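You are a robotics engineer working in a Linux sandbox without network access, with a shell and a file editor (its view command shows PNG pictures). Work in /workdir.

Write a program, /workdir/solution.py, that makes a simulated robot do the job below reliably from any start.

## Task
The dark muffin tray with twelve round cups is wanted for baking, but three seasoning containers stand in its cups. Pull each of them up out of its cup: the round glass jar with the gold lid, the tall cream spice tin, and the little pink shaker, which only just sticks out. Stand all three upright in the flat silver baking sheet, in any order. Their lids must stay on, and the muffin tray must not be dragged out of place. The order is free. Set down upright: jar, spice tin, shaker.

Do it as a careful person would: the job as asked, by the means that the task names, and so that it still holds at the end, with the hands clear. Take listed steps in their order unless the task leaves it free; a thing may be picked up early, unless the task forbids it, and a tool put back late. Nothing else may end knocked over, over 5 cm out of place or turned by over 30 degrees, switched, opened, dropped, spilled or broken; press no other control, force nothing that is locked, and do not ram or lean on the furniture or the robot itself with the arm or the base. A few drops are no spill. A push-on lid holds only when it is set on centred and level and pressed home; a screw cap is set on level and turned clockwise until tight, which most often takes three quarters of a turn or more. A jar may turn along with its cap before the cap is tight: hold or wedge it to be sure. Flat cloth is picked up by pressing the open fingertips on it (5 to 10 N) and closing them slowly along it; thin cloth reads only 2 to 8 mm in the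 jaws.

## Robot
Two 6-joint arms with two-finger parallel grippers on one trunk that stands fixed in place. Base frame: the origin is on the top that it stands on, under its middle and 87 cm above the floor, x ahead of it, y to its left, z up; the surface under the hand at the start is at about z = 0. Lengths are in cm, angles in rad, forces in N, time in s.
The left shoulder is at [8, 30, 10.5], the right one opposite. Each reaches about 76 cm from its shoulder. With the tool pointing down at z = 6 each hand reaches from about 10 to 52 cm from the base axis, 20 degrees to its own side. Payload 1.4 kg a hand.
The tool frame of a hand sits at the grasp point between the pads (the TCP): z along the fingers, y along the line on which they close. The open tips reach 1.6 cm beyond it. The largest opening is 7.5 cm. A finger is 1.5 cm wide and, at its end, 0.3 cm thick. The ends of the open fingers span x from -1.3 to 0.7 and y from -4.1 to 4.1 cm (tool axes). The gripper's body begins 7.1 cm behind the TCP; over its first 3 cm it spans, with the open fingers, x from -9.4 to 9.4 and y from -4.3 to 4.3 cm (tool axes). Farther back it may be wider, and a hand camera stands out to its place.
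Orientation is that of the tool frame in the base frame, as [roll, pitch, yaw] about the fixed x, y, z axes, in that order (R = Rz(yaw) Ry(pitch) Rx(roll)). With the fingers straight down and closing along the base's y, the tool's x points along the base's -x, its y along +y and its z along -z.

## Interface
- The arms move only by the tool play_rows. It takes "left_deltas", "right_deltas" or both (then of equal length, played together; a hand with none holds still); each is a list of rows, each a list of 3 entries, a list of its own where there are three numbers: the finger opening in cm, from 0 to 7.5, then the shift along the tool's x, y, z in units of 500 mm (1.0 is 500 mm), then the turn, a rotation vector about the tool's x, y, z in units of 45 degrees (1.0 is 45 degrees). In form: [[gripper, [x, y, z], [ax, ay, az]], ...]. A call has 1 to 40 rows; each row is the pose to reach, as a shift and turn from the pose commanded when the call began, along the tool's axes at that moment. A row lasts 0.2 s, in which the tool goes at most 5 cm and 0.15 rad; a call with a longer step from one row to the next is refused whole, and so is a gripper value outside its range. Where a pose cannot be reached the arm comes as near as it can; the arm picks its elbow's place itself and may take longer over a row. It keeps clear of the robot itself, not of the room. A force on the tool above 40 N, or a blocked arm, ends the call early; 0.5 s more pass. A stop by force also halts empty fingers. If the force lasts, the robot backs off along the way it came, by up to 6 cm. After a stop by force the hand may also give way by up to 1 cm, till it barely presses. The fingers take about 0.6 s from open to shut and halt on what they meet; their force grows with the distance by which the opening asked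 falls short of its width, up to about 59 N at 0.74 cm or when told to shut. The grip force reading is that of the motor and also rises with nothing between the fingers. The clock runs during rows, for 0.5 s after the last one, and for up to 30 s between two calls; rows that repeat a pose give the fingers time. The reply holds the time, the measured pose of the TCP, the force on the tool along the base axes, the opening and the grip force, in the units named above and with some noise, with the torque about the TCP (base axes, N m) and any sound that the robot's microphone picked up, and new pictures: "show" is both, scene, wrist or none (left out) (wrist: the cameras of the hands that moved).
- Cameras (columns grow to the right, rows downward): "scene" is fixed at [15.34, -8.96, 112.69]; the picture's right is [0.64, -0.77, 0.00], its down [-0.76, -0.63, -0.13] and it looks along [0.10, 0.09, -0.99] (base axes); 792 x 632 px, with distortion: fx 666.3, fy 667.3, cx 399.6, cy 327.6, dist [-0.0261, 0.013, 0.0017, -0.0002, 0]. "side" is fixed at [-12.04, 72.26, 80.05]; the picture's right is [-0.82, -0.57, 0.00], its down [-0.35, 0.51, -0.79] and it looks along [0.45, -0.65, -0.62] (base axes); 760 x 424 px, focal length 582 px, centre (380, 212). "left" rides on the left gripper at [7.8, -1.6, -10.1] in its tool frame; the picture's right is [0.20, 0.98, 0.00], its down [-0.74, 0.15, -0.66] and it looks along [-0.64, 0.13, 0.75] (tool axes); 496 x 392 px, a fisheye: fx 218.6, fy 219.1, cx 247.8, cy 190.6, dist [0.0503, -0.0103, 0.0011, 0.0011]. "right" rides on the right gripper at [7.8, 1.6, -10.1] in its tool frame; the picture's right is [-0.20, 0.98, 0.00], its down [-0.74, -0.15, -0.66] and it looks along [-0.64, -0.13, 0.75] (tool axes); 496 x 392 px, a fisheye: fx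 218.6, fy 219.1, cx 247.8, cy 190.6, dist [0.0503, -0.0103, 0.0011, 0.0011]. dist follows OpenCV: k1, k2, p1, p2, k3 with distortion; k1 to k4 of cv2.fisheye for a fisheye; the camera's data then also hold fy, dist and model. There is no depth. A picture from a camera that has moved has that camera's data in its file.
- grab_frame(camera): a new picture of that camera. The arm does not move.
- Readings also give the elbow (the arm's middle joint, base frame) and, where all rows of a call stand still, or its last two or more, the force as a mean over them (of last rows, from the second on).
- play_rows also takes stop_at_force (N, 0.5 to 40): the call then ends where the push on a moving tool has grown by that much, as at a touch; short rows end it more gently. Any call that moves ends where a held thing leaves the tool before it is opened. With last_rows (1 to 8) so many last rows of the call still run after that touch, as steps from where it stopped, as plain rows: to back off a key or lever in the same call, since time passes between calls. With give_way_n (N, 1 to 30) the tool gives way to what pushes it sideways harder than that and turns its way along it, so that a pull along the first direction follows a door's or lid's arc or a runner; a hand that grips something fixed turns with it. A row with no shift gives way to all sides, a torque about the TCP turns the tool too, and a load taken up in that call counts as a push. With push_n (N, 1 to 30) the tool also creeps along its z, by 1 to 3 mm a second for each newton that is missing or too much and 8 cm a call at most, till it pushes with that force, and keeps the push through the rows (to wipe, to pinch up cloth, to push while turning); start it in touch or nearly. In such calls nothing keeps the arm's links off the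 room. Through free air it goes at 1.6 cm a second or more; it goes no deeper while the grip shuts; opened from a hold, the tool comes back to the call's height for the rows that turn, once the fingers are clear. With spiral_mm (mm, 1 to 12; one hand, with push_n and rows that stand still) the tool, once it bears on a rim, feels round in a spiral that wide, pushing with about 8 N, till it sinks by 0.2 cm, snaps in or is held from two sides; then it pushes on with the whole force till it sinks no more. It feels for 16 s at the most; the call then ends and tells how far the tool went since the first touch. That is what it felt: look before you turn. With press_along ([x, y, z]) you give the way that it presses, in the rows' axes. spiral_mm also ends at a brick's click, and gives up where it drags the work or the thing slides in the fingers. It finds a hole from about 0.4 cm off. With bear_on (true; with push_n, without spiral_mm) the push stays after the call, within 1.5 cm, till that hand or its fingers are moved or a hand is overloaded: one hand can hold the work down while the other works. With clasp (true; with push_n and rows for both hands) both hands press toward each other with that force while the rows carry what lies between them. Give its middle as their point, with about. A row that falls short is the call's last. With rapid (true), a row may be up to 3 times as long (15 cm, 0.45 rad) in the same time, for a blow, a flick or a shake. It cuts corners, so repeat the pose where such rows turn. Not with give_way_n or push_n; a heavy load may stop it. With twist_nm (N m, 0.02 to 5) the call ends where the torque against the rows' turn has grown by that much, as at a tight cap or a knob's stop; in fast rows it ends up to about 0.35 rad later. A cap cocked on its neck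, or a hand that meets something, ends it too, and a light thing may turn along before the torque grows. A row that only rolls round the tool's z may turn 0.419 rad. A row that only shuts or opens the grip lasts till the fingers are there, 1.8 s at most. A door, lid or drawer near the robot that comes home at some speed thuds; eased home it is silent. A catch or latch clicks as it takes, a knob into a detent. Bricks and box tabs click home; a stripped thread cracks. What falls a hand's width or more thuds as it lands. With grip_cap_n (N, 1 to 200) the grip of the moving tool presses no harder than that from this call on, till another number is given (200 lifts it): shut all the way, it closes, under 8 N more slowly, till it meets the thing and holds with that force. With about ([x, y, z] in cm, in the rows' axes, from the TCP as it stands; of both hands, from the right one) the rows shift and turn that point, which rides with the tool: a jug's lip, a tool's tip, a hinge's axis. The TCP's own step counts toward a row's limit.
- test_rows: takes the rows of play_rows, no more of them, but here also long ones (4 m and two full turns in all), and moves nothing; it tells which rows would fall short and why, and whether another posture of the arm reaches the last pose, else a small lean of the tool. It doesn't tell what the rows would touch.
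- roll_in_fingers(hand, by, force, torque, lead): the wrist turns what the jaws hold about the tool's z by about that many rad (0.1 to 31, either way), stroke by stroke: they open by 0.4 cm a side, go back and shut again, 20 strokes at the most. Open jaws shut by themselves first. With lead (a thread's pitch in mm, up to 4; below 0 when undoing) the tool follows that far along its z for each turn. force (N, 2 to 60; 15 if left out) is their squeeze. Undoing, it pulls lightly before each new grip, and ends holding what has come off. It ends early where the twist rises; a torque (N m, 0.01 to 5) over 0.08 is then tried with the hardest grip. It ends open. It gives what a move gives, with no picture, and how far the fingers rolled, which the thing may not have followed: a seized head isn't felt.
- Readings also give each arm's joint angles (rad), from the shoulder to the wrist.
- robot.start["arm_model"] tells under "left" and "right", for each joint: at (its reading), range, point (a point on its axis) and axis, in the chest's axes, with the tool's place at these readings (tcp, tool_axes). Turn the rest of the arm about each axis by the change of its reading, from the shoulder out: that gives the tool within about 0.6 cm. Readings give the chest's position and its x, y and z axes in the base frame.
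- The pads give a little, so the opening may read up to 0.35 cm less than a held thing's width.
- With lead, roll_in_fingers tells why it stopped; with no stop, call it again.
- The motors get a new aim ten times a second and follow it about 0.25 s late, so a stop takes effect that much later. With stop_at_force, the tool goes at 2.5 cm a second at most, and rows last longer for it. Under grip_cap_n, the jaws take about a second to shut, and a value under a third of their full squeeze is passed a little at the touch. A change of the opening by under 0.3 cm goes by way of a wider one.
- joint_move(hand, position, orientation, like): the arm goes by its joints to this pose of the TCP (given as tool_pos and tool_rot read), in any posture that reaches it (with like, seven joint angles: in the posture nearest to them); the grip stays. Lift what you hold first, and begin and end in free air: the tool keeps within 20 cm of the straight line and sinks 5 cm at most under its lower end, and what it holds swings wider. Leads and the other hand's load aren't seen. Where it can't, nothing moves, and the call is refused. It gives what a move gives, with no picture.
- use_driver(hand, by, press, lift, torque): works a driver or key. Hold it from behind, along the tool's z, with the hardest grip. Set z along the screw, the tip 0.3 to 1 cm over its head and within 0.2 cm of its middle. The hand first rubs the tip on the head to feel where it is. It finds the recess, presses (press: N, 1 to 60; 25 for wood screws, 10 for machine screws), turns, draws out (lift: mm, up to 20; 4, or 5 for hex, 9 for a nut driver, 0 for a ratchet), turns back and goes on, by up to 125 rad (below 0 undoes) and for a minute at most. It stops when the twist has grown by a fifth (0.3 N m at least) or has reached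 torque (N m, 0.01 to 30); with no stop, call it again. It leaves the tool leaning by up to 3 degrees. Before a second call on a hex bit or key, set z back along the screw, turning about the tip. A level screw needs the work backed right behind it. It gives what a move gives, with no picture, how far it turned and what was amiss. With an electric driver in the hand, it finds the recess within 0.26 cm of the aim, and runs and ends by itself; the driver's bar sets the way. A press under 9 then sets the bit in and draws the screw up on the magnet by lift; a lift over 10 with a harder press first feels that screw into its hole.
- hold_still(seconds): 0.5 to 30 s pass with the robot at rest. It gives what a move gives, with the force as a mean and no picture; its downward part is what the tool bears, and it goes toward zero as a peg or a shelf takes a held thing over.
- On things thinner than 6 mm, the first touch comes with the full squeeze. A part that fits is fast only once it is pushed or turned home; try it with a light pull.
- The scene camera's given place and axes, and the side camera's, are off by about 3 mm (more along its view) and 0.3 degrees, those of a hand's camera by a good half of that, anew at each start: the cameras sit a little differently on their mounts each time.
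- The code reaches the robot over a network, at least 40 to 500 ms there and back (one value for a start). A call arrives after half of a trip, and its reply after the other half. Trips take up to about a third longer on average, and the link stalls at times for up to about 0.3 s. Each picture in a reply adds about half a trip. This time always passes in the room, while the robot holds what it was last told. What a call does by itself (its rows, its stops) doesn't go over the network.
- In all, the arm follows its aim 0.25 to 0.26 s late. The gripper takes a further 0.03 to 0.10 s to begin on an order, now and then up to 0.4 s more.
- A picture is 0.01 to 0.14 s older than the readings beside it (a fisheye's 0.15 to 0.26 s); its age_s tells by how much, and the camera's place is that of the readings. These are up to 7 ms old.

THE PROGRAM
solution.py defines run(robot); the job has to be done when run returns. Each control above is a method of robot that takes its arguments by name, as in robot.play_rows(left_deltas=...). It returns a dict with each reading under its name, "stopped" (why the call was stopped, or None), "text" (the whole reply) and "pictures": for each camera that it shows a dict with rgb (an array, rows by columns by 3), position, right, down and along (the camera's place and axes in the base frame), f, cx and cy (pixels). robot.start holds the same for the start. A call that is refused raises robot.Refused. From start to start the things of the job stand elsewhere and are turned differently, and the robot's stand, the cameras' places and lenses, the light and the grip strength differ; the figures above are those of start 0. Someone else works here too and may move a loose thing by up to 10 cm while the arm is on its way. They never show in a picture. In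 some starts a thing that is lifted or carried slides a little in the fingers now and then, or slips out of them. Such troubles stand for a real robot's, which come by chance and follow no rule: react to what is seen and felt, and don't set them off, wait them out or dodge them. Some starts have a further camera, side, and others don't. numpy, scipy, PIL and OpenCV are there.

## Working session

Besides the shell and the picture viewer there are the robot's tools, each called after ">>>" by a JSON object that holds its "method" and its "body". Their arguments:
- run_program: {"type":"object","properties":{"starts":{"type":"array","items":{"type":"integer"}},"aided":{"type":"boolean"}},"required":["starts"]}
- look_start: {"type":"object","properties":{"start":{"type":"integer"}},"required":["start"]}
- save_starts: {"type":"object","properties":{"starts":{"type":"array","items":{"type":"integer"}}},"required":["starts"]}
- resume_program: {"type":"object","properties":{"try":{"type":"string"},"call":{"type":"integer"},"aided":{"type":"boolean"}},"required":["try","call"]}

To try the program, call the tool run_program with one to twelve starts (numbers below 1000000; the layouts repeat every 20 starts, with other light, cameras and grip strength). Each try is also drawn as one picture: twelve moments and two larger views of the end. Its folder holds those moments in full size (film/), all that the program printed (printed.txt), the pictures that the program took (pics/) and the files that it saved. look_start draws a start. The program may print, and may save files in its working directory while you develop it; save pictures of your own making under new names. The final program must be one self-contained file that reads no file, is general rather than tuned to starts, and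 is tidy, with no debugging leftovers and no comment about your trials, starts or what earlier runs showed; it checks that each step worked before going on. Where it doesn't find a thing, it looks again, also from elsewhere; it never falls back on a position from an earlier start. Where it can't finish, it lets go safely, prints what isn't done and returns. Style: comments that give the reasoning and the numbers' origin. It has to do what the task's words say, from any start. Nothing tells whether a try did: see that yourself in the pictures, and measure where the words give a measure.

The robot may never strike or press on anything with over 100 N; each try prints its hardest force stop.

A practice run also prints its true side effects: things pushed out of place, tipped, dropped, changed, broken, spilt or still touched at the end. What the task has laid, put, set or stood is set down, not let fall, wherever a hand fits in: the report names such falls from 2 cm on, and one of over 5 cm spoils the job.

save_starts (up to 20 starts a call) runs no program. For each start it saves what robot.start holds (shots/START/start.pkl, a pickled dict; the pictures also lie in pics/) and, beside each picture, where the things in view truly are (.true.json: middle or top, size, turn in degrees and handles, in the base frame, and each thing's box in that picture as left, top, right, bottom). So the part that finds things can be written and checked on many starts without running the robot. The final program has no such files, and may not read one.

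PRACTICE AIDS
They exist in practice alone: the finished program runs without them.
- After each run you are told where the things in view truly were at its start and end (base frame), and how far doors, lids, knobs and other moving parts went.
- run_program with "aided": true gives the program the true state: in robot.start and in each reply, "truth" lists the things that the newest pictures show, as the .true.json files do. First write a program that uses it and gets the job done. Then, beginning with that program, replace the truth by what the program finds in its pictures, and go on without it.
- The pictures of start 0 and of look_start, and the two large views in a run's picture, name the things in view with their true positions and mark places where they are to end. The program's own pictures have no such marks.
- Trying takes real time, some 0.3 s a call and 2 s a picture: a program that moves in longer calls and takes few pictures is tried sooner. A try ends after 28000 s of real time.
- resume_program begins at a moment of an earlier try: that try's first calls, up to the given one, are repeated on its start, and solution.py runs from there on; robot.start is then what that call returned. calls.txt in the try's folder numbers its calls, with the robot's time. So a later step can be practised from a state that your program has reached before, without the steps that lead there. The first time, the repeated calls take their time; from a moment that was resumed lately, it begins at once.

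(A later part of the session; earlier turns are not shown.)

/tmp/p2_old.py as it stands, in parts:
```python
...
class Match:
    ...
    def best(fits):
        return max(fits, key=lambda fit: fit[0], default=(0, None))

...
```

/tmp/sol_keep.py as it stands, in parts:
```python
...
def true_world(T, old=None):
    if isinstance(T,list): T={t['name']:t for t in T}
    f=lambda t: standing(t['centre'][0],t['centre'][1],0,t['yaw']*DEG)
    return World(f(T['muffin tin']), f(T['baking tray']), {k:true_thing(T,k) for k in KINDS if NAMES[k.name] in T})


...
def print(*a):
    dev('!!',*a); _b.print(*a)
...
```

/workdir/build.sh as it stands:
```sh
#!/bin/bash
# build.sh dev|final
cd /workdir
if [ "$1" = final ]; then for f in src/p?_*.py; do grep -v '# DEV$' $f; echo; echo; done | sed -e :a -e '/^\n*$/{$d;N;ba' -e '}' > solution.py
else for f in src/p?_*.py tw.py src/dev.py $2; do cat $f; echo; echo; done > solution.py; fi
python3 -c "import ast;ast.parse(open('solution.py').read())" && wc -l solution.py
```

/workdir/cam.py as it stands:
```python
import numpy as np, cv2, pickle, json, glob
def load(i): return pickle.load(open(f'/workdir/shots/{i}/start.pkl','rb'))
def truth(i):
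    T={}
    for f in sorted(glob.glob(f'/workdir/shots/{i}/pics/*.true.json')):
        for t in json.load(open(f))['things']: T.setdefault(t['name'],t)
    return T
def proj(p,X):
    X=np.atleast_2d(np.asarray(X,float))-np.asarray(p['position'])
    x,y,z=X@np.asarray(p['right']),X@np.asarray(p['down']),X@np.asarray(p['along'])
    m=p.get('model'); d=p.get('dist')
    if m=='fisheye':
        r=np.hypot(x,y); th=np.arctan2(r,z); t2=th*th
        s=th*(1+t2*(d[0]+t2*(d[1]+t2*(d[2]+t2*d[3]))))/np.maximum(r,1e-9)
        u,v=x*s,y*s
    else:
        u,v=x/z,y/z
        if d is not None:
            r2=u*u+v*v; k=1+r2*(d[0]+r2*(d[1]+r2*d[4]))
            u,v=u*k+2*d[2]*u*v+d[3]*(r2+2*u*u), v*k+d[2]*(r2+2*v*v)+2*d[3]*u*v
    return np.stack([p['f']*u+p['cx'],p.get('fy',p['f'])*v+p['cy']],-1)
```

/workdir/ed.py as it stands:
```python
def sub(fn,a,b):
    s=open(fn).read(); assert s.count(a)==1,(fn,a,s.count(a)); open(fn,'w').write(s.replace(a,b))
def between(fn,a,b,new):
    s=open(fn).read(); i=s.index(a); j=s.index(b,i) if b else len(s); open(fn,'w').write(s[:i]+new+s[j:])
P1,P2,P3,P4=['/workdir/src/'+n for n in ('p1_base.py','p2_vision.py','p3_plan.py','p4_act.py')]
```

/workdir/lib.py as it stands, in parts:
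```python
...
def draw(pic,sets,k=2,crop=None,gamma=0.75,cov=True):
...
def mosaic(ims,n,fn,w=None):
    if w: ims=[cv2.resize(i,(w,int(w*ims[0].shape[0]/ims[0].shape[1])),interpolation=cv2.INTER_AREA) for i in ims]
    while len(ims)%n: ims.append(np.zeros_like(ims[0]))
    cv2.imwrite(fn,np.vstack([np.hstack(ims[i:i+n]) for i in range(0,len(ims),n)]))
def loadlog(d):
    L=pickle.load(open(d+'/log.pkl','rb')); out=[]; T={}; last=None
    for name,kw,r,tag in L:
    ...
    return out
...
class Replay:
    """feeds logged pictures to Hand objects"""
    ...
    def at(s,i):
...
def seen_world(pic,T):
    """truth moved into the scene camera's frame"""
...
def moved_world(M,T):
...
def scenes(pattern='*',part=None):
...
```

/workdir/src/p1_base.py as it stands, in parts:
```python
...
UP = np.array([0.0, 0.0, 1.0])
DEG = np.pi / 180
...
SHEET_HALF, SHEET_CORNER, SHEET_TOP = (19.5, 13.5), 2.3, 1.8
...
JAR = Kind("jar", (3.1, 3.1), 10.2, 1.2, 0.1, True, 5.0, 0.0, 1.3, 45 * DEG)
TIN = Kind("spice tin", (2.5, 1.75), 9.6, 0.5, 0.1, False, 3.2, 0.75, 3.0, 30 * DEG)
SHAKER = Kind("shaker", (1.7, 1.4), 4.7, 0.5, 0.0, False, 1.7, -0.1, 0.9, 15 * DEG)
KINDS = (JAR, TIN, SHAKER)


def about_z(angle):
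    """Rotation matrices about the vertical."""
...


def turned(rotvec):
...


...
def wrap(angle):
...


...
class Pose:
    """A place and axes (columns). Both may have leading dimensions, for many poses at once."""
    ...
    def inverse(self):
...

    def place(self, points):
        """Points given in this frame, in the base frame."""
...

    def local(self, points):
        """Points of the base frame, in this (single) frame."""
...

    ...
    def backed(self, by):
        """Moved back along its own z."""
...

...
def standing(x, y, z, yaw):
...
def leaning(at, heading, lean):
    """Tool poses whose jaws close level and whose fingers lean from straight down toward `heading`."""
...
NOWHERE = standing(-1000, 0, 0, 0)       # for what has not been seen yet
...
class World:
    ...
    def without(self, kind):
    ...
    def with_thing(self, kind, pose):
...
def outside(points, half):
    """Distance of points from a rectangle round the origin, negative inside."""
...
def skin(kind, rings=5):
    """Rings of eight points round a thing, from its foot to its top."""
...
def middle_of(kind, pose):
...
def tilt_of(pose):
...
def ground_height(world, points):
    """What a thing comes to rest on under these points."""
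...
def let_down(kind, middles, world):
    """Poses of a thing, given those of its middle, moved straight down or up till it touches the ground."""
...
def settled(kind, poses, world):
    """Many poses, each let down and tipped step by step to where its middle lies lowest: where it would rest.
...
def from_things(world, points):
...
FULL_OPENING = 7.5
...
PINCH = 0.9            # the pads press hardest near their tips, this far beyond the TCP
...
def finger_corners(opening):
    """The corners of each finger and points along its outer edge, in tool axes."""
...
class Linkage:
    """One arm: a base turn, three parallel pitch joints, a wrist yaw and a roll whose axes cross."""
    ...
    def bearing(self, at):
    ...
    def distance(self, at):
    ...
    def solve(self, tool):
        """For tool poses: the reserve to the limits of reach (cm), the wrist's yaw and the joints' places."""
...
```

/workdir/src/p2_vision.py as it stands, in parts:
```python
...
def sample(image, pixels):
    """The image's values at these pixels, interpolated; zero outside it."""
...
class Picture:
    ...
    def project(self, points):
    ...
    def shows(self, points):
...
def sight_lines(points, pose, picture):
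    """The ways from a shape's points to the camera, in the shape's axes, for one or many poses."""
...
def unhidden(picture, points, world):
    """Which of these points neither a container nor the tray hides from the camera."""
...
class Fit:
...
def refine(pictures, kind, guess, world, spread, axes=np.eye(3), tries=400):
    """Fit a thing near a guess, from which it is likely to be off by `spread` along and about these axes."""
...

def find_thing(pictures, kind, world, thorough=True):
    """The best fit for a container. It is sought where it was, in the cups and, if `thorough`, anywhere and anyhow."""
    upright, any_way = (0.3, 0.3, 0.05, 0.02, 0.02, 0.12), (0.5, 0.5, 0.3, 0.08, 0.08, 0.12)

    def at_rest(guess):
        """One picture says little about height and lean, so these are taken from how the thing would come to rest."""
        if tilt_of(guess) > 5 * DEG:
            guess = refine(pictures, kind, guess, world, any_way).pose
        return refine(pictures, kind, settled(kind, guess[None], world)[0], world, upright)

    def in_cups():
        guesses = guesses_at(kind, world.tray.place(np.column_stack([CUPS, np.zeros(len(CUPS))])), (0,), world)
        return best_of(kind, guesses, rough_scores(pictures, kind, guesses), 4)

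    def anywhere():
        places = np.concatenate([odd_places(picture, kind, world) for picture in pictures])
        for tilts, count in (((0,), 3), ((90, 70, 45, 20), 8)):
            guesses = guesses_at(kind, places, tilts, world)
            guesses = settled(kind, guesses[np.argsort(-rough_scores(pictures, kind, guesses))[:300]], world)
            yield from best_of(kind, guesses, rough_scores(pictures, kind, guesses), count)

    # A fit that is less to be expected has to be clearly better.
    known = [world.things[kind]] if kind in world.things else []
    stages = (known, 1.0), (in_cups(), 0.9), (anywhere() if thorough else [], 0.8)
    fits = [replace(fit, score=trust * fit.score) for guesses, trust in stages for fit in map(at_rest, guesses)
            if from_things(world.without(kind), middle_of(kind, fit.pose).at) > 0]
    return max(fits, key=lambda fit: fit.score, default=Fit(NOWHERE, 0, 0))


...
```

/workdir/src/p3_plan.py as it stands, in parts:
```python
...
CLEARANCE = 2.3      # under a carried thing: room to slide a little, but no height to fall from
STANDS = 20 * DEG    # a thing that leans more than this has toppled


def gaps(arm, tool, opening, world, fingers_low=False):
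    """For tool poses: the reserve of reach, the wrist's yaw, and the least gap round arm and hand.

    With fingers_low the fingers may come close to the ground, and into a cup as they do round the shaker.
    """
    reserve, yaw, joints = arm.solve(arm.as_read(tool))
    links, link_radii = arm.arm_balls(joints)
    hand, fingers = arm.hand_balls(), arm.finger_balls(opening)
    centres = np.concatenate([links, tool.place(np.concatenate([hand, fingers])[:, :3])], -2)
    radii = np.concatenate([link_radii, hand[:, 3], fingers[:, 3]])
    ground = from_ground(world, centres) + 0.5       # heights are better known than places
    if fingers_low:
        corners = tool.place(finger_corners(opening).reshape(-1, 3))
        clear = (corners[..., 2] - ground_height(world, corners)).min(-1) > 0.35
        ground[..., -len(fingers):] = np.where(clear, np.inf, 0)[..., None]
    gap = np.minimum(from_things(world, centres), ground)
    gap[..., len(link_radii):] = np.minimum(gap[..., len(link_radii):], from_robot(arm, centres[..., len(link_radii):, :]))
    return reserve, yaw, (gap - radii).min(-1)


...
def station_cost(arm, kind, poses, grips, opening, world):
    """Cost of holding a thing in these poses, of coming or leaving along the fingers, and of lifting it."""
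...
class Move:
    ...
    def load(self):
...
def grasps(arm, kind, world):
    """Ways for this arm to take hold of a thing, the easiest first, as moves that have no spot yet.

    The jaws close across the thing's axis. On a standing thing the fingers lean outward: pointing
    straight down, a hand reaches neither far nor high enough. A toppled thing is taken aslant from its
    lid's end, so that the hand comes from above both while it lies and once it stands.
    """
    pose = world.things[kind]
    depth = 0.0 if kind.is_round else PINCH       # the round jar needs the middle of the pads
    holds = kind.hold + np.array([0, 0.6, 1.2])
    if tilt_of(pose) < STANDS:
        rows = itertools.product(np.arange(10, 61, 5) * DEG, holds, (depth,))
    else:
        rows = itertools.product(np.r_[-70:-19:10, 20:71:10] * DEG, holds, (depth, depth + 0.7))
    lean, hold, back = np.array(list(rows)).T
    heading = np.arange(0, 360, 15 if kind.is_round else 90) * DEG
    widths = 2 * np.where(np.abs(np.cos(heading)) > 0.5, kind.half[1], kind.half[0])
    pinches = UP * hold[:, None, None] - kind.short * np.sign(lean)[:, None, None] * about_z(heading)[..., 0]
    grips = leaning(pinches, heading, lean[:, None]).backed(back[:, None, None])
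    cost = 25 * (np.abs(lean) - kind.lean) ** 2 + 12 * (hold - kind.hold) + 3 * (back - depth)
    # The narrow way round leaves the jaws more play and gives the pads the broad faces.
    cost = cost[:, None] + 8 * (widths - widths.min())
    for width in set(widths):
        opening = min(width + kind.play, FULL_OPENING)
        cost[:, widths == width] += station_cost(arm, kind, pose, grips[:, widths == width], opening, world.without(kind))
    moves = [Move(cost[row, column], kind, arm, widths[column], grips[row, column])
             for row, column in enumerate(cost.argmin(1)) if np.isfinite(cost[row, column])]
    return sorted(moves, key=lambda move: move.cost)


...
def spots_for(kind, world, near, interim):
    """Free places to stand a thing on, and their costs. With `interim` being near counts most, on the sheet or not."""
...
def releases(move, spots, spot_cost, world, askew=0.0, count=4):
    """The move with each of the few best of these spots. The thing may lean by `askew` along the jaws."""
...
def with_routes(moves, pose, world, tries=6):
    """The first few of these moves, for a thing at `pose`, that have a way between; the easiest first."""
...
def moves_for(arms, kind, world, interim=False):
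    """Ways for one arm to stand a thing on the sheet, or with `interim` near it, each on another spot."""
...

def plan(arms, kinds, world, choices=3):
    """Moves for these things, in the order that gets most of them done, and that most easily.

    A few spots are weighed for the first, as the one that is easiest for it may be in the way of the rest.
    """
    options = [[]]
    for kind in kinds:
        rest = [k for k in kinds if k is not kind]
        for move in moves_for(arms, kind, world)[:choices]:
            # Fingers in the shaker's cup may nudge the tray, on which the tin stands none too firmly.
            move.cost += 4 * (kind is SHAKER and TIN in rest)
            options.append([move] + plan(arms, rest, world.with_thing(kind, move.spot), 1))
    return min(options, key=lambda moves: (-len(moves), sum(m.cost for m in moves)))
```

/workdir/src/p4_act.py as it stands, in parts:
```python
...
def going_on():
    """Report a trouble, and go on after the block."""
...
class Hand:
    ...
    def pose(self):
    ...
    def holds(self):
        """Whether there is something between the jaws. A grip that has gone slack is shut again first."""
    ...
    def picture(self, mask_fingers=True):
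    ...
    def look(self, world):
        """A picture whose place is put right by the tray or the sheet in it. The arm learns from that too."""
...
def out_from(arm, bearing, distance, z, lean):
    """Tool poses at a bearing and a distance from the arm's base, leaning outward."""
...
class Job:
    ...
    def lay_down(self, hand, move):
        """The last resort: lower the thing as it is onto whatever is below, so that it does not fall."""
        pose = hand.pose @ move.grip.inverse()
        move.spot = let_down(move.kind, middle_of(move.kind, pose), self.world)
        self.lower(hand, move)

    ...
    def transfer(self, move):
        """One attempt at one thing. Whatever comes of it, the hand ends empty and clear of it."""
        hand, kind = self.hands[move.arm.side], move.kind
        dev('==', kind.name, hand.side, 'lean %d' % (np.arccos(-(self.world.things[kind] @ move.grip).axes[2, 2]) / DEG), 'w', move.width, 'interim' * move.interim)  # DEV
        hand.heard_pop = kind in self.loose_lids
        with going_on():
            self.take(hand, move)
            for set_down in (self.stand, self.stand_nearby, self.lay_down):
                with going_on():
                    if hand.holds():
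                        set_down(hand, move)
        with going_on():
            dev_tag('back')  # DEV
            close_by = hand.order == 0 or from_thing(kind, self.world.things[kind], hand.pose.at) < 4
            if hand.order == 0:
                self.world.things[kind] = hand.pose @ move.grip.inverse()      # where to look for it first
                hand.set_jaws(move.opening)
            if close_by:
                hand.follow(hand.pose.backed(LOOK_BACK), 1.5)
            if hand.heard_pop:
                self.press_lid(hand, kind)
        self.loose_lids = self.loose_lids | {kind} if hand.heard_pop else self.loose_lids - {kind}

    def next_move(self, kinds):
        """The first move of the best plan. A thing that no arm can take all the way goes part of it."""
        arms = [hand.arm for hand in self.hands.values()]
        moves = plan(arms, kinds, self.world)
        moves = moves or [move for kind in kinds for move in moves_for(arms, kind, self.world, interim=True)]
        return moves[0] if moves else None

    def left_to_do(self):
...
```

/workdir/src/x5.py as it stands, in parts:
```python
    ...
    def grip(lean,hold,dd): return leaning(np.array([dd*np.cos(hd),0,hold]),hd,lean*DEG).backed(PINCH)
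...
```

```bash
cd /workdir && cat > t_plan2.py <<'EOF'
from lib import *
from multiprocessing import Pool
def one(i):
    s=load(i); w0=true_world(truth(i)); arms=[Linkage(h,s) for h in ('left','right')]; rng=np.random.default_rng(i); o=[]
    for rep in range(3):
        w=w0.with_thing(SHAKER,w0.things[SHAKER]@standing(*rng.normal(size=2)*.15,0,rng.normal()*.04))
        w=w.with_thing(SHAKER,settled(SHAKER,w.things[SHAKER][None],w)[0])
        P=plan(arms,list(KINDS),w); m=[m for m in P if m.kind is SHAKER]
        if len(P)<3: o.append('only%d'%len(P))
        if m: m=m[0]; o.append('%s%d/%.1f'%(m.arm.side[0],np.arccos(-m.grip.axes[2,2])/DEG+.5,m.grip.backed(-PINCH).at[2]))
    return '%d: '%i+' '.join(o)
with Pool(2) as p: print(' | '.join(p.map(one,range(20))))
EOF
export OMP_NUM_THREADS=1; time python3 t_plan2.py
cat > /tmp/e2.py <<'EOF'
from ed import *
sub(P3,'''        corners = tool.place(finger_corners(opening).reshape(-1, 3))
''','''        # Brushing a cup's wall by a millimetre or two does no harm: it only centres the soft arm.
        corners = tool.place(finger_corners(opening - 0.3).reshape(-1, 3))
''')
sub(P3,'holds = kind.hold + np.array([0, 0.6, 1.2])','holds = kind.hold + np.array([0, 0.3, 0.6, 1.2])')
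sub(P3,'''+ 3 * (back - depth)
''','''+ 3 * (back - depth)
    cost += 60 * np.maximum(hold + LID_ROOM - (kind.height - kind.lid), 0)
''')
sub(P3,'''STANDS = 20''','''LID_ROOM = 2.2       # pinched nearer to its lid than this, a thing often has the lid popped by the pads
STANDS = 20''')
EOF
python3 /tmp/e2.py; time python3 t_plan2.py
```

```text
0: l15/1.7 l15/1.7 l20/2.3 | 1: l15/2.3 l25/2.3 l15/2.3 | 2: l20/2.3 l10/1.7 r15/1.7 | 3: l10/1.7 l10/2.3 l25/2.3 | 4: l20/1.7 l15/2.3 l15/1.7 | 5: r30/2.3 r25/2.3 r25/2.3 | 6: l15/2.3 l20/2.3 l15/2.3 | 7: l15/1.7 l20/2.3 l20/2.3 | 8: l15/2.9 l15/2.9 l15/2.3 | 9: r15/1.7 r15/2.3 r15/1.7 | 10: l10/2.3 l15/1.7 l10/1.7 | 11: r15/2.3 r20/1.7 r15/1.7 | 12: l20/2.3 l15/2.3 r30/2.3 | 13: r15/2.3 r20/2.3 r10/1.7 | 14: l10/1.7 l25/2.3 l15/1.7 | 15: r30/2.3 r15/2.3 r30/2.3 | 16: r20/2.3 l15/2.3 l15/1.7 | 17: r20/2.3 r20/2.3 r10/1.7 | 18: l20/2.3 l20/2.9 l20/2.3 | 19: l25/2.3 l25/2.3 r15/1.7
Still running in the background as job /tmp/bash_jobs.1000/70bd3731f075 (pid 7228).
real	7m45.285s
user	13m31.702s
sys	0m10.579s
```

```bash
tail -1 /tmp/bash_jobs.1000/70bd3731f075/stdout
```

```text
0: l15/1.7 l15/1.7 l10/1.7 | 1: l15/1.7 l15/2.0 l15/1.7 | 2: l20/1.7 l20/1.7 l20/1.7 | 3: l10/1.7 l10/1.7 l10/2.0 | 4: l20/1.7 l15/1.7 l10/1.7 | 5: r25/2.0 r15/1.7 r25/1.7 | 6: l10/1.7 l20/1.7 l15/1.7 | 7: l20/1.7 l20/1.7 l15/1.7 | 8: l30/2.0 l15/2.3 l25/1.7 | 9: r15/1.7 r20/1.7 r15/1.7 | 10: l15/1.7 l15/1.7 l15/1.7 | 11: r15/1.7 r15/1.7 r15/1.7 | 12: l20/1.7 l15/1.7 l20/2.0 | 13: r10/1.7 r15/1.7 r10/1.7 | 14: l10/1.7 l30/1.7 l15/1.7 | 15: r15/2.0 r15/1.7 r15/2.0 | 16: l15/1.7 l10/1.7 l15/1.7 | 17: r25/1.7 r10/1.7 r20/1.7 | 18: l20/1.7 l20/2.3 r25/1.7 | 19: r20/1.7 l25/1.7 r20/1.7
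```

```bash
cd /workdir && cat > t_ly.py <<'EOF'
from lib import *
np.set_printoptions(suppress=True,precision=1)
for d,k in (('130',TIN),('130',SHAKER),('131',SHAKER),('132',SHAKER),('133',TIN),('134',SHAKER),('135',SHAKER)):
    L=loadlog('runs/019_start'+d); w=true_world(L[-1]['T']); arms=[Linkage(h,L[0]['r']) for h in ('left','right')]; p=w.things[k]; o=''
    for a in arms:
        z=p.axes[:,2]; G=grasps(a,k,w); rel=wrap(np.arctan2(-z[1],-z[0])-a.bearing(p.at))/DEG
        o+=' | %s dist %d rel %d grasps %s'%(a.side[0],a.distance(p.at),rel,[(int(np.arccos(-g.grip.axes[2,2])/DEG+.5),len(releases(replace(g,interim=True),*spots_for(k,w.without(k),p.at,True),w.without(k)))) for g in G])
    t=time.time(); m=moves_for(arms,k,w) or moves_for(arms,k,w,True)
    print(d,k.name,'rim %.1f'%outside(w.sheet.local(middle_of(k,p).at),SHEET_HALF),o,'MOVES',[(x.arm.side[0],x.interim,int(x.cost)) for x in m[:1]],'%.0fs'%(time.time()-t))
EOF
OMP_NUM_THREADS=1 python3 t_ly.py
```

```text
130 spice tin rim 22.9  | l dist 45 rel -149 grasps [] | r dist 58 rel 141 grasps [] MOVES [] 0s
130 shaker rim 4.5  | l dist 36 rel -149 grasps [] | r dist 70 rel 151 grasps [] MOVES [] 0s
131 shaker rim -8.1  | l dist 31 rel -59 grasps [] | r dist 46 rel -158 grasps [] MOVES [] 0s
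132 shaker rim -3.9  | l dist 36 rel -38 grasps [] | r dist 47 rel -128 grasps [] MOVES [] 0s
133 spice tin rim 13.2  | l dist 69 rel -117 grasps [] | r dist 41 rel -177 grasps [] MOVES [] 0s
134 shaker rim -13.1  | l dist 35 rel -158 grasps [] | r dist 65 rel 136 grasps [] MOVES [] 0s
135 shaker rim -4.2  | l dist 38 rel -88 grasps [] | r dist 41 rel 174 grasps [] MOVES [] 0s
```

```bash
cd /workdir && cat > t_e.py <<'EOF'
from lib import *
ims=[]
for a in sys.argv[1:]:
    d,c=a.split(':'); c=int(c); L=loadlog('runs/'+d); R=Replay(L); M=None; k=TIN
    for i,e in enumerate(L[:c+1]):
        if e['name']!='grab_frame': continue
        R.at(i); cam=e['kw']['camera']
        if cam=='scene':
            scene=R.scene()
            if M is None: M,_=seen_world(scene,e['T'])
        elif e['tag'] in ('over','pre','mid','survey') and cam!='side':
            w=moved_world(M,e['T']); pic=R.hands[cam].look(w)
    t=w.things[k]; fl=t@Pose(UP*k.height,turned((np.pi,0,0)))
    print(a,[['%d'%refine(P,k,q,w,(0.3,0.3,0.05,0.02,0.02,0.12)).score for q in (t,fl)] for P in ([scene],[pic])])
    for p,z in ((scene,4),(pic,2)):
        u,v=p.project(middle_of(k,t).at).astype(int)*z; u=max(u,150); v=max(v,150)
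        im=np.zeros((300,300,3),np.uint8); q=draw(p,[(t.place(np.array([[0,0,k.height+1]])),(0,0,255))],z,gamma=1,cov=False)[v-150:v+150,u-150:u+150]; im[:q.shape[0],:q.shape[1]]=q; ims.append(im)
mosaic(ims,4,'v/a.png')
EOF
OMP_NUM_THREADS=1 python3 t_e.py 019_start134:107 019_start134:113 019_start130:30 019_start135:26 019_start135:30 019_start133:26
```

```text
019_start134:107 [['66', '75'], ['69', '68']]
019_start134:113 [['59', '67'], ['143', '159']]
019_start130:30 [['64', '58'], ['77', '76']]
019_start135:26 [['65', '64'], ['91', '78']]
019_start135:30 [['44', '42'], ['91', '78']]
019_start133:26 [['51', '53'], ['68', '67']]
```

View /workdir/v/a.png

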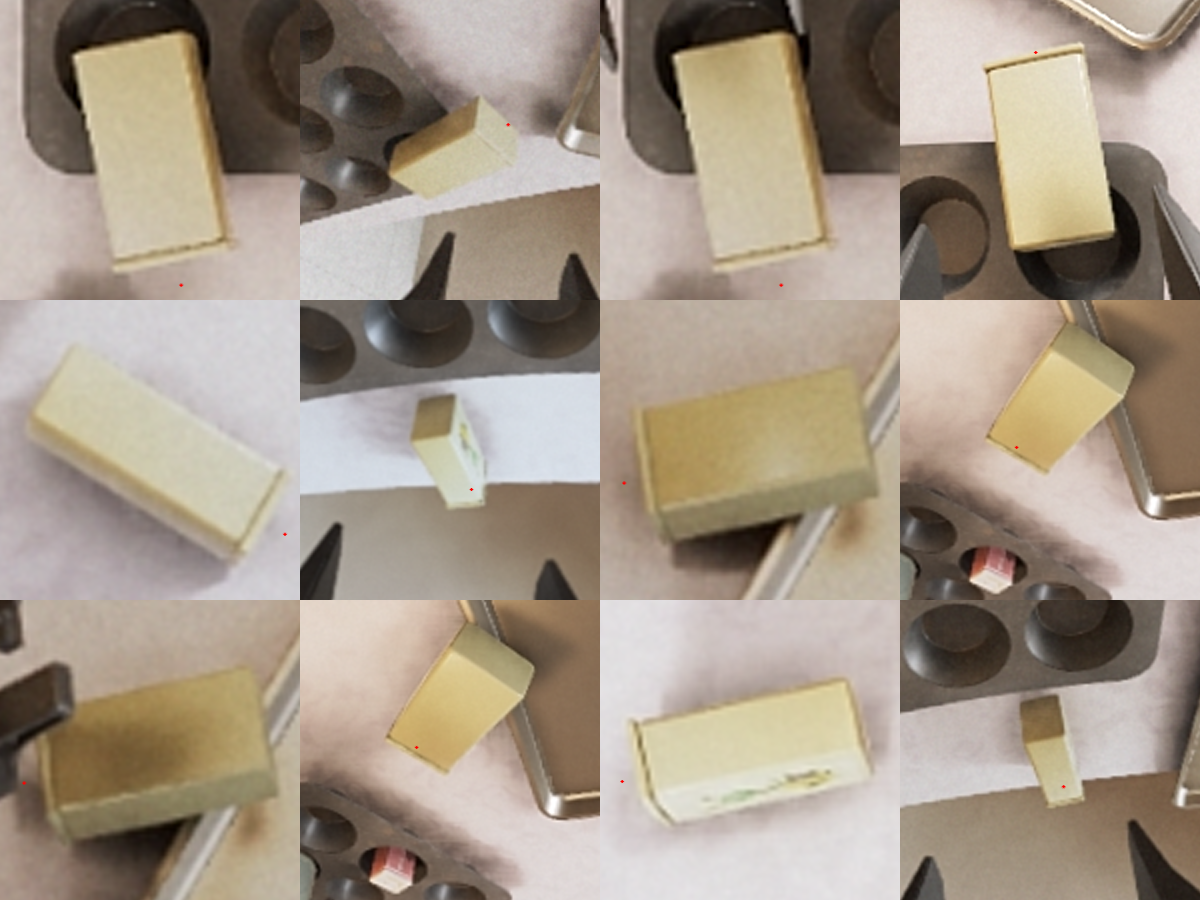

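```bash
cd /workdir && cat > t_e2.py <<'EOF'
from lib import *
def seam_depth(picture, kind, pose):
    along=kind.height-kind.lid+np.arange(-0.45,0.6,0.1)
    ring=np.array([(x,y) for x,y in itertools.product((-1,-.6,-.2,.2,.6,1),repeat=2) if (abs(x)==1)!=(abs(y)==1)])
    normals=np.column_stack([np.trunc(ring),np.zeros(len(ring))])
    pts=np.array([[(*(r*kind.half),z) for z in along] for r in ring])
    sight=sight_lines(pts[:,0],pose,picture); wgt=np.maximum((sight*normals).sum(-1)/np.linalg.norm(sight,axis=-1)-.4,0)
    P=pose.place(pts.reshape(-1,3)).reshape(pts.shape); wgt=wgt*picture.shows(P).all(1)
    prof=wgt@np.log(sample(np.float32(picture.rgb).mean(2),picture.project(P))+4)/(wgt.sum()+1e-6)
    return (np.minimum(prof[:-6],prof[6:])-prof[3:-3]).max()
def rep(n,P,t,w):
    k=TIN; fl=t@Pose(UP*k.height,turned((np.pi,0,0))); o=n
    for q in (t,fl):
        q=refine(P,k,q,w,(0.3,0.3,0.05,0.02,0.02,0.12)).pose; f=q@Pose(UP*k.height,turned((np.pi,0,0)))
        a,b=(q,f) if q.axes[:,2]@t.axes[:,2]>0 else (f,q)
        o+=' | '+' '.join('%.2f/%.2f'%(seam_depth(p,k,a),seam_depth(p,k,b)) for p in P)
    print(o)
for n,pic,w,seen in scenes():
    if TIN in seen and tilt_of(w.things[TIN])>50*DEG: rep(n,[pic],w.things[TIN],w)
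for a in '019_start134:107 019_start130:30 019_start135:26 019_start133:26'.split():
    d,c=a.split(':'); c=int(c); L=loadlog('runs/'+d); R=Replay(L); M=None
    for i,e in enumerate(L[:c+1]):
        if e['name']!='grab_frame': continue
        R.at(i); cam=e['kw']['camera']
        if cam=='scene':
            scene=R.scene()
            if M is None: M,_=seen_world(scene,e['T'])
        elif e['tag'] in ('over','pre','mid','survey') and cam!='side':
            w=moved_world(M,e['T']); pic=R.hands[cam].look(w)
    rep(a,[scene,pic],w.things[TIN],w)
EOF
OMP_NUM_THREADS=1 python3 t_e2.py
```

```text
004_start4:55 | 0.27/0.00 | 0.25/0.01
004_start4:86 | 0.26/0.00 | 0.25/0.00
007_start4:97 | 0.71/-0.00 | 0.58/0.00
011_start4:22 | 0.27/-0.01 | -0.00/0.22
011_start4:176 | 0.29/-0.01 | -0.01/0.17
011_start4:346 | 0.28/-0.01 | -0.01/0.18
016_start110:23 | 0.16/-0.01 | 0.12/-0.01
016_start110:48 | 0.16/-0.01 | 0.13/-0.01
016_start110:79 | 0.14/-0.00 | 0.11/-0.00
016_start110:91 | 0.17/0.02 | 0.15/0.01
016_start110:119 | 0.16/0.00 | 0.13/0.00
016_start110:131 | 0.16/-0.01 | 0.13/-0.01
016_start110:143 | 0.15/-0.01 | 0.12/-0.00
016_start110:167 | 0.19/-0.04 | 0.19/-0.04
019_start134:107 | 0.21/0.01 0.01/-0.02 | 0.22/0.01 0.01/-0.01
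019_start130:30 | 0.15/0.02 -0.05/-0.04 | 0.15/0.01 -0.05/-0.04
019_start135:26 | 0.07/0.00 0.02/-0.00 | 0.06/0.00 0.03/-0.00
019_start133:26 | 0.30/0.00 -0.06/-0.02 | 0.28/0.00 -0.06/-0.03
```

```bash
cd /workdir && cat > /tmp/e3.py <<'EOF'
from ed import *
sub(P2,'''def find_thing(pictures''','''def seam_depth(picture, kind, pose, world):
    """How much darker than its two sides the line under a can's lid is, as a log ratio; 0.04 where that is hidden."""
    sides = np.array([(1, 0, 0), (-1, 0, 0), (0, 1, 0), (0, -1, 0)])
    across = np.linspace(-0.6, 0.6, 4)[:, None, None] * sides[:, [1, 0, 2]]
    along = kind.height - kind.lid + np.arange(-0.45, 0.6, 0.1)
    lines = ((sides + across) * (*kind.half, 0)).reshape(-1, 1, 3) + UP * along[:, None]
    sight, points = sight_lines(lines[:, 0], pose, picture), pose.place(lines)
    weight = np.maximum((sight * np.tile(sides, (4, 1))).sum(1) / np.linalg.norm(sight, axis=1) - 0.4, 0)
    weight *= picture.shows(points).all(1) & unhidden(picture, points[:, -1], world)
    if not weight.any():
        return 0.04       # a lid gives 0.07 or more, a foot 0.02 at most
    light = weight @ np.log(sample(np.float32(picture.rgb).mean(2), picture.project(points)) + 4) / weight.sum()
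    return (np.minimum(light[:-6], light[6:]) - light[3:-3]).max()


def find_thing(pictures''')
sub(P2,'''    return max(fits, key=lambda fit: fit.score, default=Fit(NOWHERE, 0, 0))
''','''    best = max(fits, key=lambda fit: fit.score, default=Fit(NOWHERE, 0, 0))
    if kind is TIN and tilt_of(best.pose) > STANDS:       # its two ends have one shape and one colour
        ways = best.pose, best.pose @ Pose(UP * kind.height, turned((np.pi, 0, 0)))
        best.pose = max(ways, key=lambda pose: seam_depth(pictures[0], kind, pose, world.without(kind)))
    return best
''')
sub(P3,'''STANDS = 20 * DEG    # a thing that leans more than this has toppled
''','')
sub(P1,'''KINDS = (JAR, TIN, SHAKER)
''','''KINDS = (JAR, TIN, SHAKER)
STANDS = 20 * DEG       # a thing that leans more than this has toppled
''')
sub(P3,'np.r_[-70:-19:10, 20:71:10]','np.r_[-110:-19:10, 20:111:10]')
sub(P3,'''def plan(arms''','''def turning_moves(arm, kind, world):
    """For a toppled thing that can't be stood up as it lies: ways to lay it down anew, with its lid toward the arm."""
    pose, others, moves = world.things[kind], world.without(kind), []
    spots, cost = spots_for(kind, others, pose.at, interim=True)
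    turns = arm.bearing(spots) + np.pi - np.arctan2(pose.axes[1, 2], pose.axes[0, 2])
    poses = let_down(kind, Pose(spots, about_z(turns) @ pose.axes), others)
    points = poses.place(skin(kind))
    # It needs room and level ground all along it, and the hand has to get at it aslant there.
    cost[(from_things(others, points).min(1) < 3) | (np.ptp(ground_height(others, points), axis=1) > 0.1)] = np.inf
    aslant = leaning(poses.backed(-kind.hold).at + UP, arm.bearing(spots), 45 * DEG)
    cost += station_cost(arm, kind, poses, poses.inverse() @ aslant, FULL_OPENING, others)
    for grasp in grasps(arm, kind, world)[:20]:
        total = grasp.cost + cost + station_cost(arm, kind, poses, grasp.grip, grasp.parting, others)
        if np.isfinite(total).any():
            moves.append(replace(grasp, cost=total.min(), spot=poses[total.argmin()], interim=True))
    return with_routes(moves, pose, others)


def plan(arms''')
sub(P4,'''            for set_down in (self.stand, self.stand_nearby, self.lay_down):
                with going_on():
                    if hand.holds():
                        set_down(hand, move)
''','''            steps = (self.stand, self.stand_nearby) if tilt_of(move.spot) < STANDS else (self.carry,)
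            for step in (*steps, self.lay_down):
                with going_on():
                    if hand.holds():
                        step(hand, move)
''')
sub(P4,'''"""The last resort: lower the thing as it is onto whatever is below, so that it does not fall."""''','''"""Lower the thing as it is onto whatever is below, so that it does not fall."""''')
sub(P4,'''A thing that no arm can take all the way goes part of it."""''','''A thing that no arm can take all the way goes part of it, or is turned round."""''')
sub(P4,'''        return moves[0] if moves else None
''','''        toppled = [kind for kind in kinds if tilt_of(self.world.things[kind]) > STANDS]
        moves = moves or sorted((move for kind in toppled for arm in arms for move in turning_moves(arm, kind, self.world)),
                                key=lambda move: move.cost)
        return moves[0] if moves else None
''')
EOF
python3 /tmp/e3.py; cat >> t_ly.py <<'EOF'
    for a in arms:
        t=time.time()
        for x in turning_moves(a,k,w)[:1]:
            w2=w.with_thing(k,settled(k,x.spot[None],w)[0]); m=moves_for(arms,k,w2)
            print('    turn',a.side,int(x.cost),x.spot.at,'then',[(y.arm.side[0],int(y.cost)) for y in m[:1]],'%.0fs'%(time.time()-t))
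EOF
sed -i "s/grasps %s'%(\(.*\),\[(int.*$/grasps %s'%(\1,sorted({int(np.arccos(-g.grip.axes[2,2])\/DEG+.5) for g in G}))/" t_ly.py; OMP_NUM_THREADS=1 python3 t_ly.py
```

```text
130 spice tin rim 22.9  | l dist 45 rel -149 grasps [110] | r dist 58 rel 141 grasps [] MOVES [] 1s
130 shaker rim 4.5  | l dist 36 rel -149 grasps [90, 100, 110] | r dist 70 rel 151 grasps [] MOVES [] 1s
131 shaker rim -8.1  | l dist 31 rel -59 grasps [100] | r dist 46 rel -158 grasps [] MOVES [] 0s
132 shaker rim -3.9  | l dist 36 rel -38 grasps [] | r dist 47 rel -128 grasps [] MOVES [] 0s
133 spice tin rim 13.2  | l dist 69 rel -117 grasps [] | r dist 41 rel -177 grasps [100, 110] MOVES [] 1s
134 shaker rim -13.1  | l dist 35 rel -158 grasps [] | r dist 65 rel 136 grasps [] MOVES [] 0s
135 shaker rim -4.2  | l dist 38 rel -88 grasps [90] | r dist 41 rel 174 grasps [] MOVES [] 0s
```

```bash
cd /workdir && cat > t_ly2.py <<'EOF'
from lib import *
np.set_printoptions(suppress=True,precision=1,linewidth=200)
L=loadlog('runs/019_start134'); a=Linkage('left',L[0]['r']); print(a.limits.T/DEG)
print('reserve by lean (rows -20..20), distance (cols), at z=3 / z=13')
for ln in (-30,-20,-10,0,10,20):
    print(ln,*[a.solve(out_from(a,0.,np.arange(15,50,5.),z,ln*DEG))[0] for z in (3.,8.,13.)])
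for d,k in (('131',SHAKER),('132',SHAKER),('134',SHAKER),('135',SHAKER)):
    L=loadlog('runs/019_start'+d); w=true_world(L[-1]['T']); a=Linkage('left',L[0]['r']); p=w.things[k]
    for ln in (50,70,90,110):
        g=leaning(UP*2.0,np.arange(4)*np.pi/2,ln*DEG).backed(1.6); t=p@g; j=t.axes[:,2,2].argmin(); t=t[j]
        print(d,ln,*['r%.1f g%.1f |'%gaps(a,t.backed(b),4.3,w.without(k),True)[::2] for b in (0,5,10)])
EOF
OMP_NUM_THREADS=1 python3 t_ly2.py
```

```text
[[ -88.    2.  -88.    2. -118.]
 [ 118.  175.   88.  178.  118.]]
reserve by lean (rows -20..20), distance (cols), at z=3 / z=13
-30 [ 4.1  3.   1.4 -0.7 -4.3 -7.8 -8.2] [ 1.2  0.3 -1.1 -3.3 -8.1 -9.1 -9.4] [ -1.8  -2.5  -3.9  -6.2 -10.9 -10.4 -10.9]
-20 [ 5.7  5.   3.9  2.2 -0.2 -6.1 -5.8] [ 2.6  2.1  1.2 -0.4 -3.1 -7.5 -7. ] [-0.5 -0.8 -1.7 -3.3 -7.2 -8.7 -8.5]
-10 [ 7.2  7.1  6.4  5.2  3.5  0.6 -3.9] [ 4.   4.   3.5  2.5  0.7 -2.9 -5.2] [ 0.9  1.1  0.6 -0.4 -2.5 -7.  -6.4]
0 [8.7 9.1 8.9 8.2 7.  5.1 1.4] [ 5.3  5.9  5.9  5.4  4.2  2.2 -3.3] [ 2.3  2.9  3.   2.4  1.2 -1.4 -4.6]
10 [ 7.9 10.1 11.5 11.2 10.4  9.1  5.3] [6.7 7.8 8.4 8.3 7.6 6.4 3.2] [ 3.7  4.8  5.4  5.3  4.7  3.3 -0. ]
20 [ 6.3  8.  10.3 13.  14.  13.1  9.3] [ 7.8  9.7 10.8 11.2 11.  10.3  7.1] [5.1 6.7 7.8 8.2 8.1 7.3 4.5]
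131 50 r8.0 g-2.9 | r9.5 g-2.8 | r5.7 g-1.7 |
131 70 r5.1 g-2.8 | r6.1 g-1.7 | r5.3 g0.4 |
131 90 r2.0 g-2.1 | r2.0 g0.5 | r2.0 g3.7 |
131 110 r-1.4 g0.2 | r-2.2 g4.0 | r-2.9 g7.2 |
132 50 r0.4 g-5.1 | r2.9 g-2.8 | r1.6 g-1.5 |
132 70 r0.6 g-3.5 | r0.8 g-1.6 | r-2.5 g1.0 |
132 90 r-0.6 g-1.8 | r-4.0 g2.0 | r-9.0 g5.6 |
132 110 r-5.5 g-1.6 | r-12.0 g2.2 | r-12.8 g3.1 |
134 50 r-9.9 g-2.7 | r-11.0 g-1.2 | r-11.8 g0.1 |
134 70 r0.2 g-1.6 | r-3.9 g6.3 | r-9.0 g3.6 |
134 90 r9.3 g-1.6 | r6.2 g3.7 | r2.9 g7.6 |
134 110 r14.0 g-2.0 | r13.7 g0.7 | r11.6 g3.4 |
135 50 r10.2 g-1.6 | r10.1 g-0.9 | r6.4 g-1.0 |
135 70 r12.7 g-1.6 | r14.0 g-2.2 | r11.6 g1.5 |
135 90 r9.8 g1.4 | r10.1 g1.7 | r10.4 g3.5 |
135 110 r7.0 g-1.6 | r6.0 g3.5 | r4.9 g5.2 |
```

```bash
cd /workdir && cat > /tmp/e4.py <<'EOF'
from ed import *
between(P3,'def turning_moves(','def plan(arms','''def turning_moves(arm, kind, world):
    """For a toppled thing that can't be stood up as it lies: ways to lay it down anew, with its lid more toward the arm."""
    pose, others, moves = world.things[kind], world.without(kind), []
    spots, cost = spots_for(kind, others, pose.at, interim=True)
    foot_way = arm.bearing(spots)[:, None] + np.arange(-90, 91, 30) * DEG
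    turns = about_z(foot_way - np.arctan2(-pose.axes[1, 2], -pose.axes[0, 2]))
    poses = let_down(kind, Pose(spots[:, None], turns @ pose.axes), others)
    # It needs room and level ground all along it, and the hand has to get at it aslant from its lid's end.
    points = poses.place(skin(kind))
    aslant = leaning(poses.backed(-kind.hold).at + UP, foot_way, 45 * DEG)
    cost = cost[:, None] + station_cost(arm, kind, poses, poses.inverse() @ aslant, FULL_OPENING, others)
    fit = np.isfinite(cost) & (from_things(others, points).min(-1) > 3) & (np.ptp(ground_height(others, points), axis=-1) < 0.1)
    poses, cost = poses[fit], cost[fit]
    for grasp in grasps(arm, kind, world)[:20] if fit.any() else ():
        total = grasp.cost + cost + station_cost(arm, kind, poses, grasp.grip, grasp.parting, others)
        if np.isfinite(total).any():
            moves.append(replace(grasp, cost=total.min(), spot=poses[total.argmin()], interim=True))
    return with_routes(moves, pose, others)


''')
EOF
python3 /tmp/e4.py; sed -i "s/p=w.things\[k\]; o=''/p=w.things[k]=settled(k,w.things[k][None],w)[0]; o=''/" t_ly.py;  OMP_NUM_THREADS=1 python3 t_ly.py
```

```text
130 spice tin rim 22.9  | l dist 45 rel -149 grasps [110] | r dist 58 rel 141 grasps [] MOVES [] 1s
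130 shaker rim 4.5  | l dist 36 rel -149 grasps [100, 110] | r dist 70 rel 151 grasps [] MOVES [] 1s
131 shaker rim -8.1  | l dist 31 rel -59 grasps [100] | r dist 46 rel -158 grasps [] MOVES [] 1s
    turn left 84 [24.4 10.1  1.8] then [('l', 20)] 1s
132 shaker rim -3.9  | l dist 36 rel -38 grasps [] | r dist 47 rel -128 grasps [] MOVES [] 0s
133 spice tin rim 13.2  | l dist 69 rel -117 grasps [] | r dist 41 rel -177 grasps [100, 110] MOVES [] 1s
134 shaker rim -13.1  | l dist 35 rel -158 grasps [100, 110] | r dist 65 rel 136 grasps [] MOVES [] 1s
135 shaker rim -4.2  | l dist 38 rel -88 grasps [80, 90, 100, 110] | r dist 41 rel 174 grasps [100, 110] MOVES [] 2s
    turn left 46 [35.6  6.   1.8] then [('r', 18)] 1s
```

```bash
cd /workdir && cat > t_ly3.py <<'EOF'
from lib import *
np.set_printoptions(suppress=True,precision=1,linewidth=200)
for d,k,h in (('133',TIN,'right'),('134',SHAKER,'left')):
    L=loadlog('runs/019_start'+d); world=true_world(L[-1]['T']); arm=Linkage(h,L[0]['r']); kind=k; pose=world.things[k]=settled(k,world.things[k][None],world)[0]; others=world.without(k)
    spots, cost = spots_for(kind, others, pose.at, interim=True)
    foot_way = arm.bearing(spots)[:, None] + np.arange(-90, 91, 30) * DEG
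    turns = about_z(foot_way - np.arctan2(-pose.axes[1, 2], -pose.axes[0, 2]))
    poses = let_down(kind, Pose(spots[:, None], turns @ pose.axes), others)
    points = poses.place(skin(kind))
    aslant = leaning(poses.backed(-kind.hold).at + UP, foot_way, 45 * DEG)
    c=station_cost(arm, kind, poses, poses.inverse() @ aslant, FULL_OPENING, others)
    room=(from_things(others, points).min(-1) > 3) & (np.ptp(ground_height(others, points), axis=-1) < 0.1)
    print(d,'aslant',np.isfinite(c).sum(0),'room',room.sum(0),'both',(room&np.isfinite(c)).sum(0))
    for g in grasps(arm,k,world)[:20:2]:
        t=poses@g.grip; s=station_cost(arm, kind, poses, g.grip, g.parting, others)
        print('  ',int(np.arccos(-g.grip.axes[2,2])/DEG+.5),(room&np.isfinite(s)).sum(0),(room&np.isfinite(s+c)).sum(0),'reserve',[arm.solve(t.backed(b))[0].max(0) for b in (0,10)])
EOF
OMP_NUM_THREADS=1 python3 t_ly3.py
```

```text
133 aslant [ 0 25 30 30 31 26  0] room [74 75 70 65 65 68 74] both [ 0 20 22 24 25 22  0]
   100 [13  0  0  0  0  0  5] [0 0 0 0 0 0 0] reserve [array([  7.2,  -0.7,  -8.5, -16. ,  -8.5,  -0.7,   7.2]), array([  2. ,  -1.4,  -8.8, -16. ,  -8.7,  -1.3,   1.8])]
   100 [12  0  0  0  0  0  6] [0 0 0 0 0 0 0] reserve [array([  7.3,  -0.6,  -8.5, -16. ,  -8.3,  -0.5,   7.3]), array([  2. ,  -1.3,  -8.8, -16. ,  -8.7,  -1.2,   1.9])]
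   110 [10  0  0  0  0  0  2] [0 0 0 0 0 0 0] reserve [array([  5.9,  -2. ,  -9.2, -16.1,  -9.2,  -1.9,   5.8]), array([  1.1,  -3.3,  -9.8, -16.1,  -9.6,  -3.3,   1. ])]
   110 [10  0  0  0  0  0  2] [0 0 0 0 0 0 0] reserve [array([  6. ,  -1.9,  -9.2, -16.1,  -9.1,  -1.8,   6. ]), array([  1.2,  -3.2,  -9.7, -16. ,  -9.6,  -3.2,   1. ])]
   110 [11  0  0  0  0  0  3] [0 0 0 0 0 0 0] reserve [array([  6.1,  -1.8,  -9.2, -16.1,  -9.1,  -1.7,   6.1]), array([  1.3,  -3.1,  -9.7, -16. ,  -9.6,  -3.1,   1.1])]
   110 [10  0  0  0  0  0  4] [0 0 0 0 0 0 0] reserve [array([  6.3,  -1.6,  -9.1, -16.1,  -9. ,  -1.6,   6.3]), array([  1.4,  -2.9,  -9.6, -16. ,  -9.5,  -2.9,   1.2])]
134 aslant [ 0 50 45 15 22 14  0] room [106 102 104 103 101 102 106] both [ 0 45 40 11 18 11  0]
   100 [33  0  0  0  0  0 42] [0 0 0 0 0 0 0] reserve [array([  7.9,   0.9,  -7.4, -15.9,  -7.9,   0.6,   7.9]), array([  3.1,  -0.9,  -8.6, -15.8,  -8.7,  -1. ,   3.3])]
   100 [34  0  0  0  0  0 39] [0 0 0 0 0 0 0] reserve [array([  8.2,   1.6,  -6.9, -15.9,  -7.5,   1.3,   8.2]), array([  3.1,  -0.8,  -8.5, -15.8,  -8.6,  -0.9,   3.3])]
   110 [21  0  0  0  0  0 45] [0 0 0 0 0 0 0] reserve [array([  6.3,  -1.6,  -9. , -16. ,  -9.1,  -1.7,   6.3]), array([  2.3,  -2.8,  -9.5, -16. ,  -9.6,  -2.9,   2.5])]
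   110 [23  0  0  0  0  0 45] [0 0 0 0 0 0 0] reserve [array([  6.4,  -1.5,  -9. , -16. ,  -9.1,  -1.6,   6.4]), array([  2.4,  -2.7,  -9.5, -16. ,  -9.6,  -2.8,   2.6])]
   110 [24  0  0  0  0  0 44] [0 0 0 0 0 0 0] reserve [array([  6.6,  -1.4,  -9. , -16. ,  -9.1,  -1.5,   6.6]), array([  2.4,  -2.6,  -9.4, -16. ,  -9.5,  -2.7,   2.6])]
   110 [28  0  0  0  0  0 43] [0 0 0 0 0 0 0] reserve [array([  6.8,  -1.3,  -8.9, -16. ,  -9. ,  -1.3,   6.8]), array([  2.6,  -2.5,  -9.3, -16. ,  -9.5,  -2.5,   2.7])]
```

```bash
cd /workdir && cat > /tmp/e4.py <<'EOF'
from ed import *
between(P3,'def turning_moves(','def plan(arms','''def turning_moves(arm, kind, world):
    """For a toppled thing that can't be stood up as it lies: ways to lay it down anew, with its lid more toward the arm."""
    pose, others, moves = world.things[kind], world.without(kind), []
    spots, cost = spots_for(kind, others, pose.at, interim=True)
    foot_way = arm.bearing(spots)[:, None] + np.arange(-90, 91, 15) * DEG
    turns = about_z(foot_way - np.arctan2(-pose.axes[1, 2], -pose.axes[0, 2]))
    poses = let_down(kind, Pose(spots[:, None], turns @ pose.axes), others)
    # The hand should then get at it aslant from its lid's end. The wrist's roll may be too short to get there in one go.
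    aslant = leaning(poses.backed(-kind.hold).at + UP, foot_way, 45 * DEG)
    cost = cost[:, None] + np.minimum(station_cost(arm, kind, poses, poses.inverse() @ aslant, FULL_OPENING, others), 50)
    points = poses.place(skin(kind))
    roomy_and_level = (from_things(others, points).min(-1) > 3) & (np.ptp(ground_height(others, points), axis=-1) < 0.1)
    poses, cost = poses[roomy_and_level], cost[roomy_and_level]
    for grasp in grasps(arm, kind, world)[:12] if len(cost) else ():
        total = grasp.cost + cost + station_cost(arm, kind, poses, grasp.grip, grasp.parting, others)
        if np.isfinite(total).any():
            moves.append(replace(grasp, cost=total.min(), spot=poses[total.argmin()], interim=True))
    return with_routes(moves, pose, others)


''')
EOF
python3 /tmp/e4.py; sed -i "s/for y in m\[:1\]\],'%.0fs'/for y in m[:1]],'' if m else [(int(y.cost),len(moves_for(arms,k,w.with_thing(k,y.spot)))) for b in arms for y in turning_moves(b,k,w2)[:1]],'%.0fs'/" t_ly.py; OMP_NUM_THREADS=1 python3 t_ly.py
```

```text
130 spice tin rim 22.9  | l dist 45 rel -149 grasps [110] | r dist 58 rel 141 grasps [] MOVES [] 0s
130 shaker rim 4.5  | l dist 36 rel -149 grasps [100, 110] | r dist 70 rel 151 grasps [] MOVES [] 1s
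    turn left 125 [27.8 34.3  1.4] then [] [(39, 5)] 4s
131 shaker rim -8.1  | l dist 31 rel -59 grasps [100] | r dist 46 rel -158 grasps [] MOVES [] 0s
    turn left 83 [24.9  8.1  1.8] then [('l', 21)]  1s
132 shaker rim -3.9  | l dist 36 rel -38 grasps [] | r dist 47 rel -128 grasps [] MOVES [] 0s
133 spice tin rim 13.2  | l dist 69 rel -117 grasps [] | r dist 41 rel -177 grasps [100, 110] MOVES [] 1s
    turn right 71 [16.5 -0.7  2.5] then [('r', 10)]  1s
134 shaker rim -13.1  | l dist 35 rel -158 grasps [100, 110] | r dist 65 rel 136 grasps [] MOVES [] 1s
    turn left 102 [42.3 32.1  1.8] then [('l', 31)]  2s
135 shaker rim -4.2  | l dist 38 rel -88 grasps [80, 90, 100, 110] | r dist 41 rel 174 grasps [100, 110] MOVES [] 3s
    turn left 46 [35.5  4.2  1.8] then [('l', 29)]  2s
    turn right 75 [30.1 -5.   1.4] then [('l', 20)]  1s
```

```bash
cd /workdir && ./build.sh dev src/x6.py
```

```text
1798 solution.py
```

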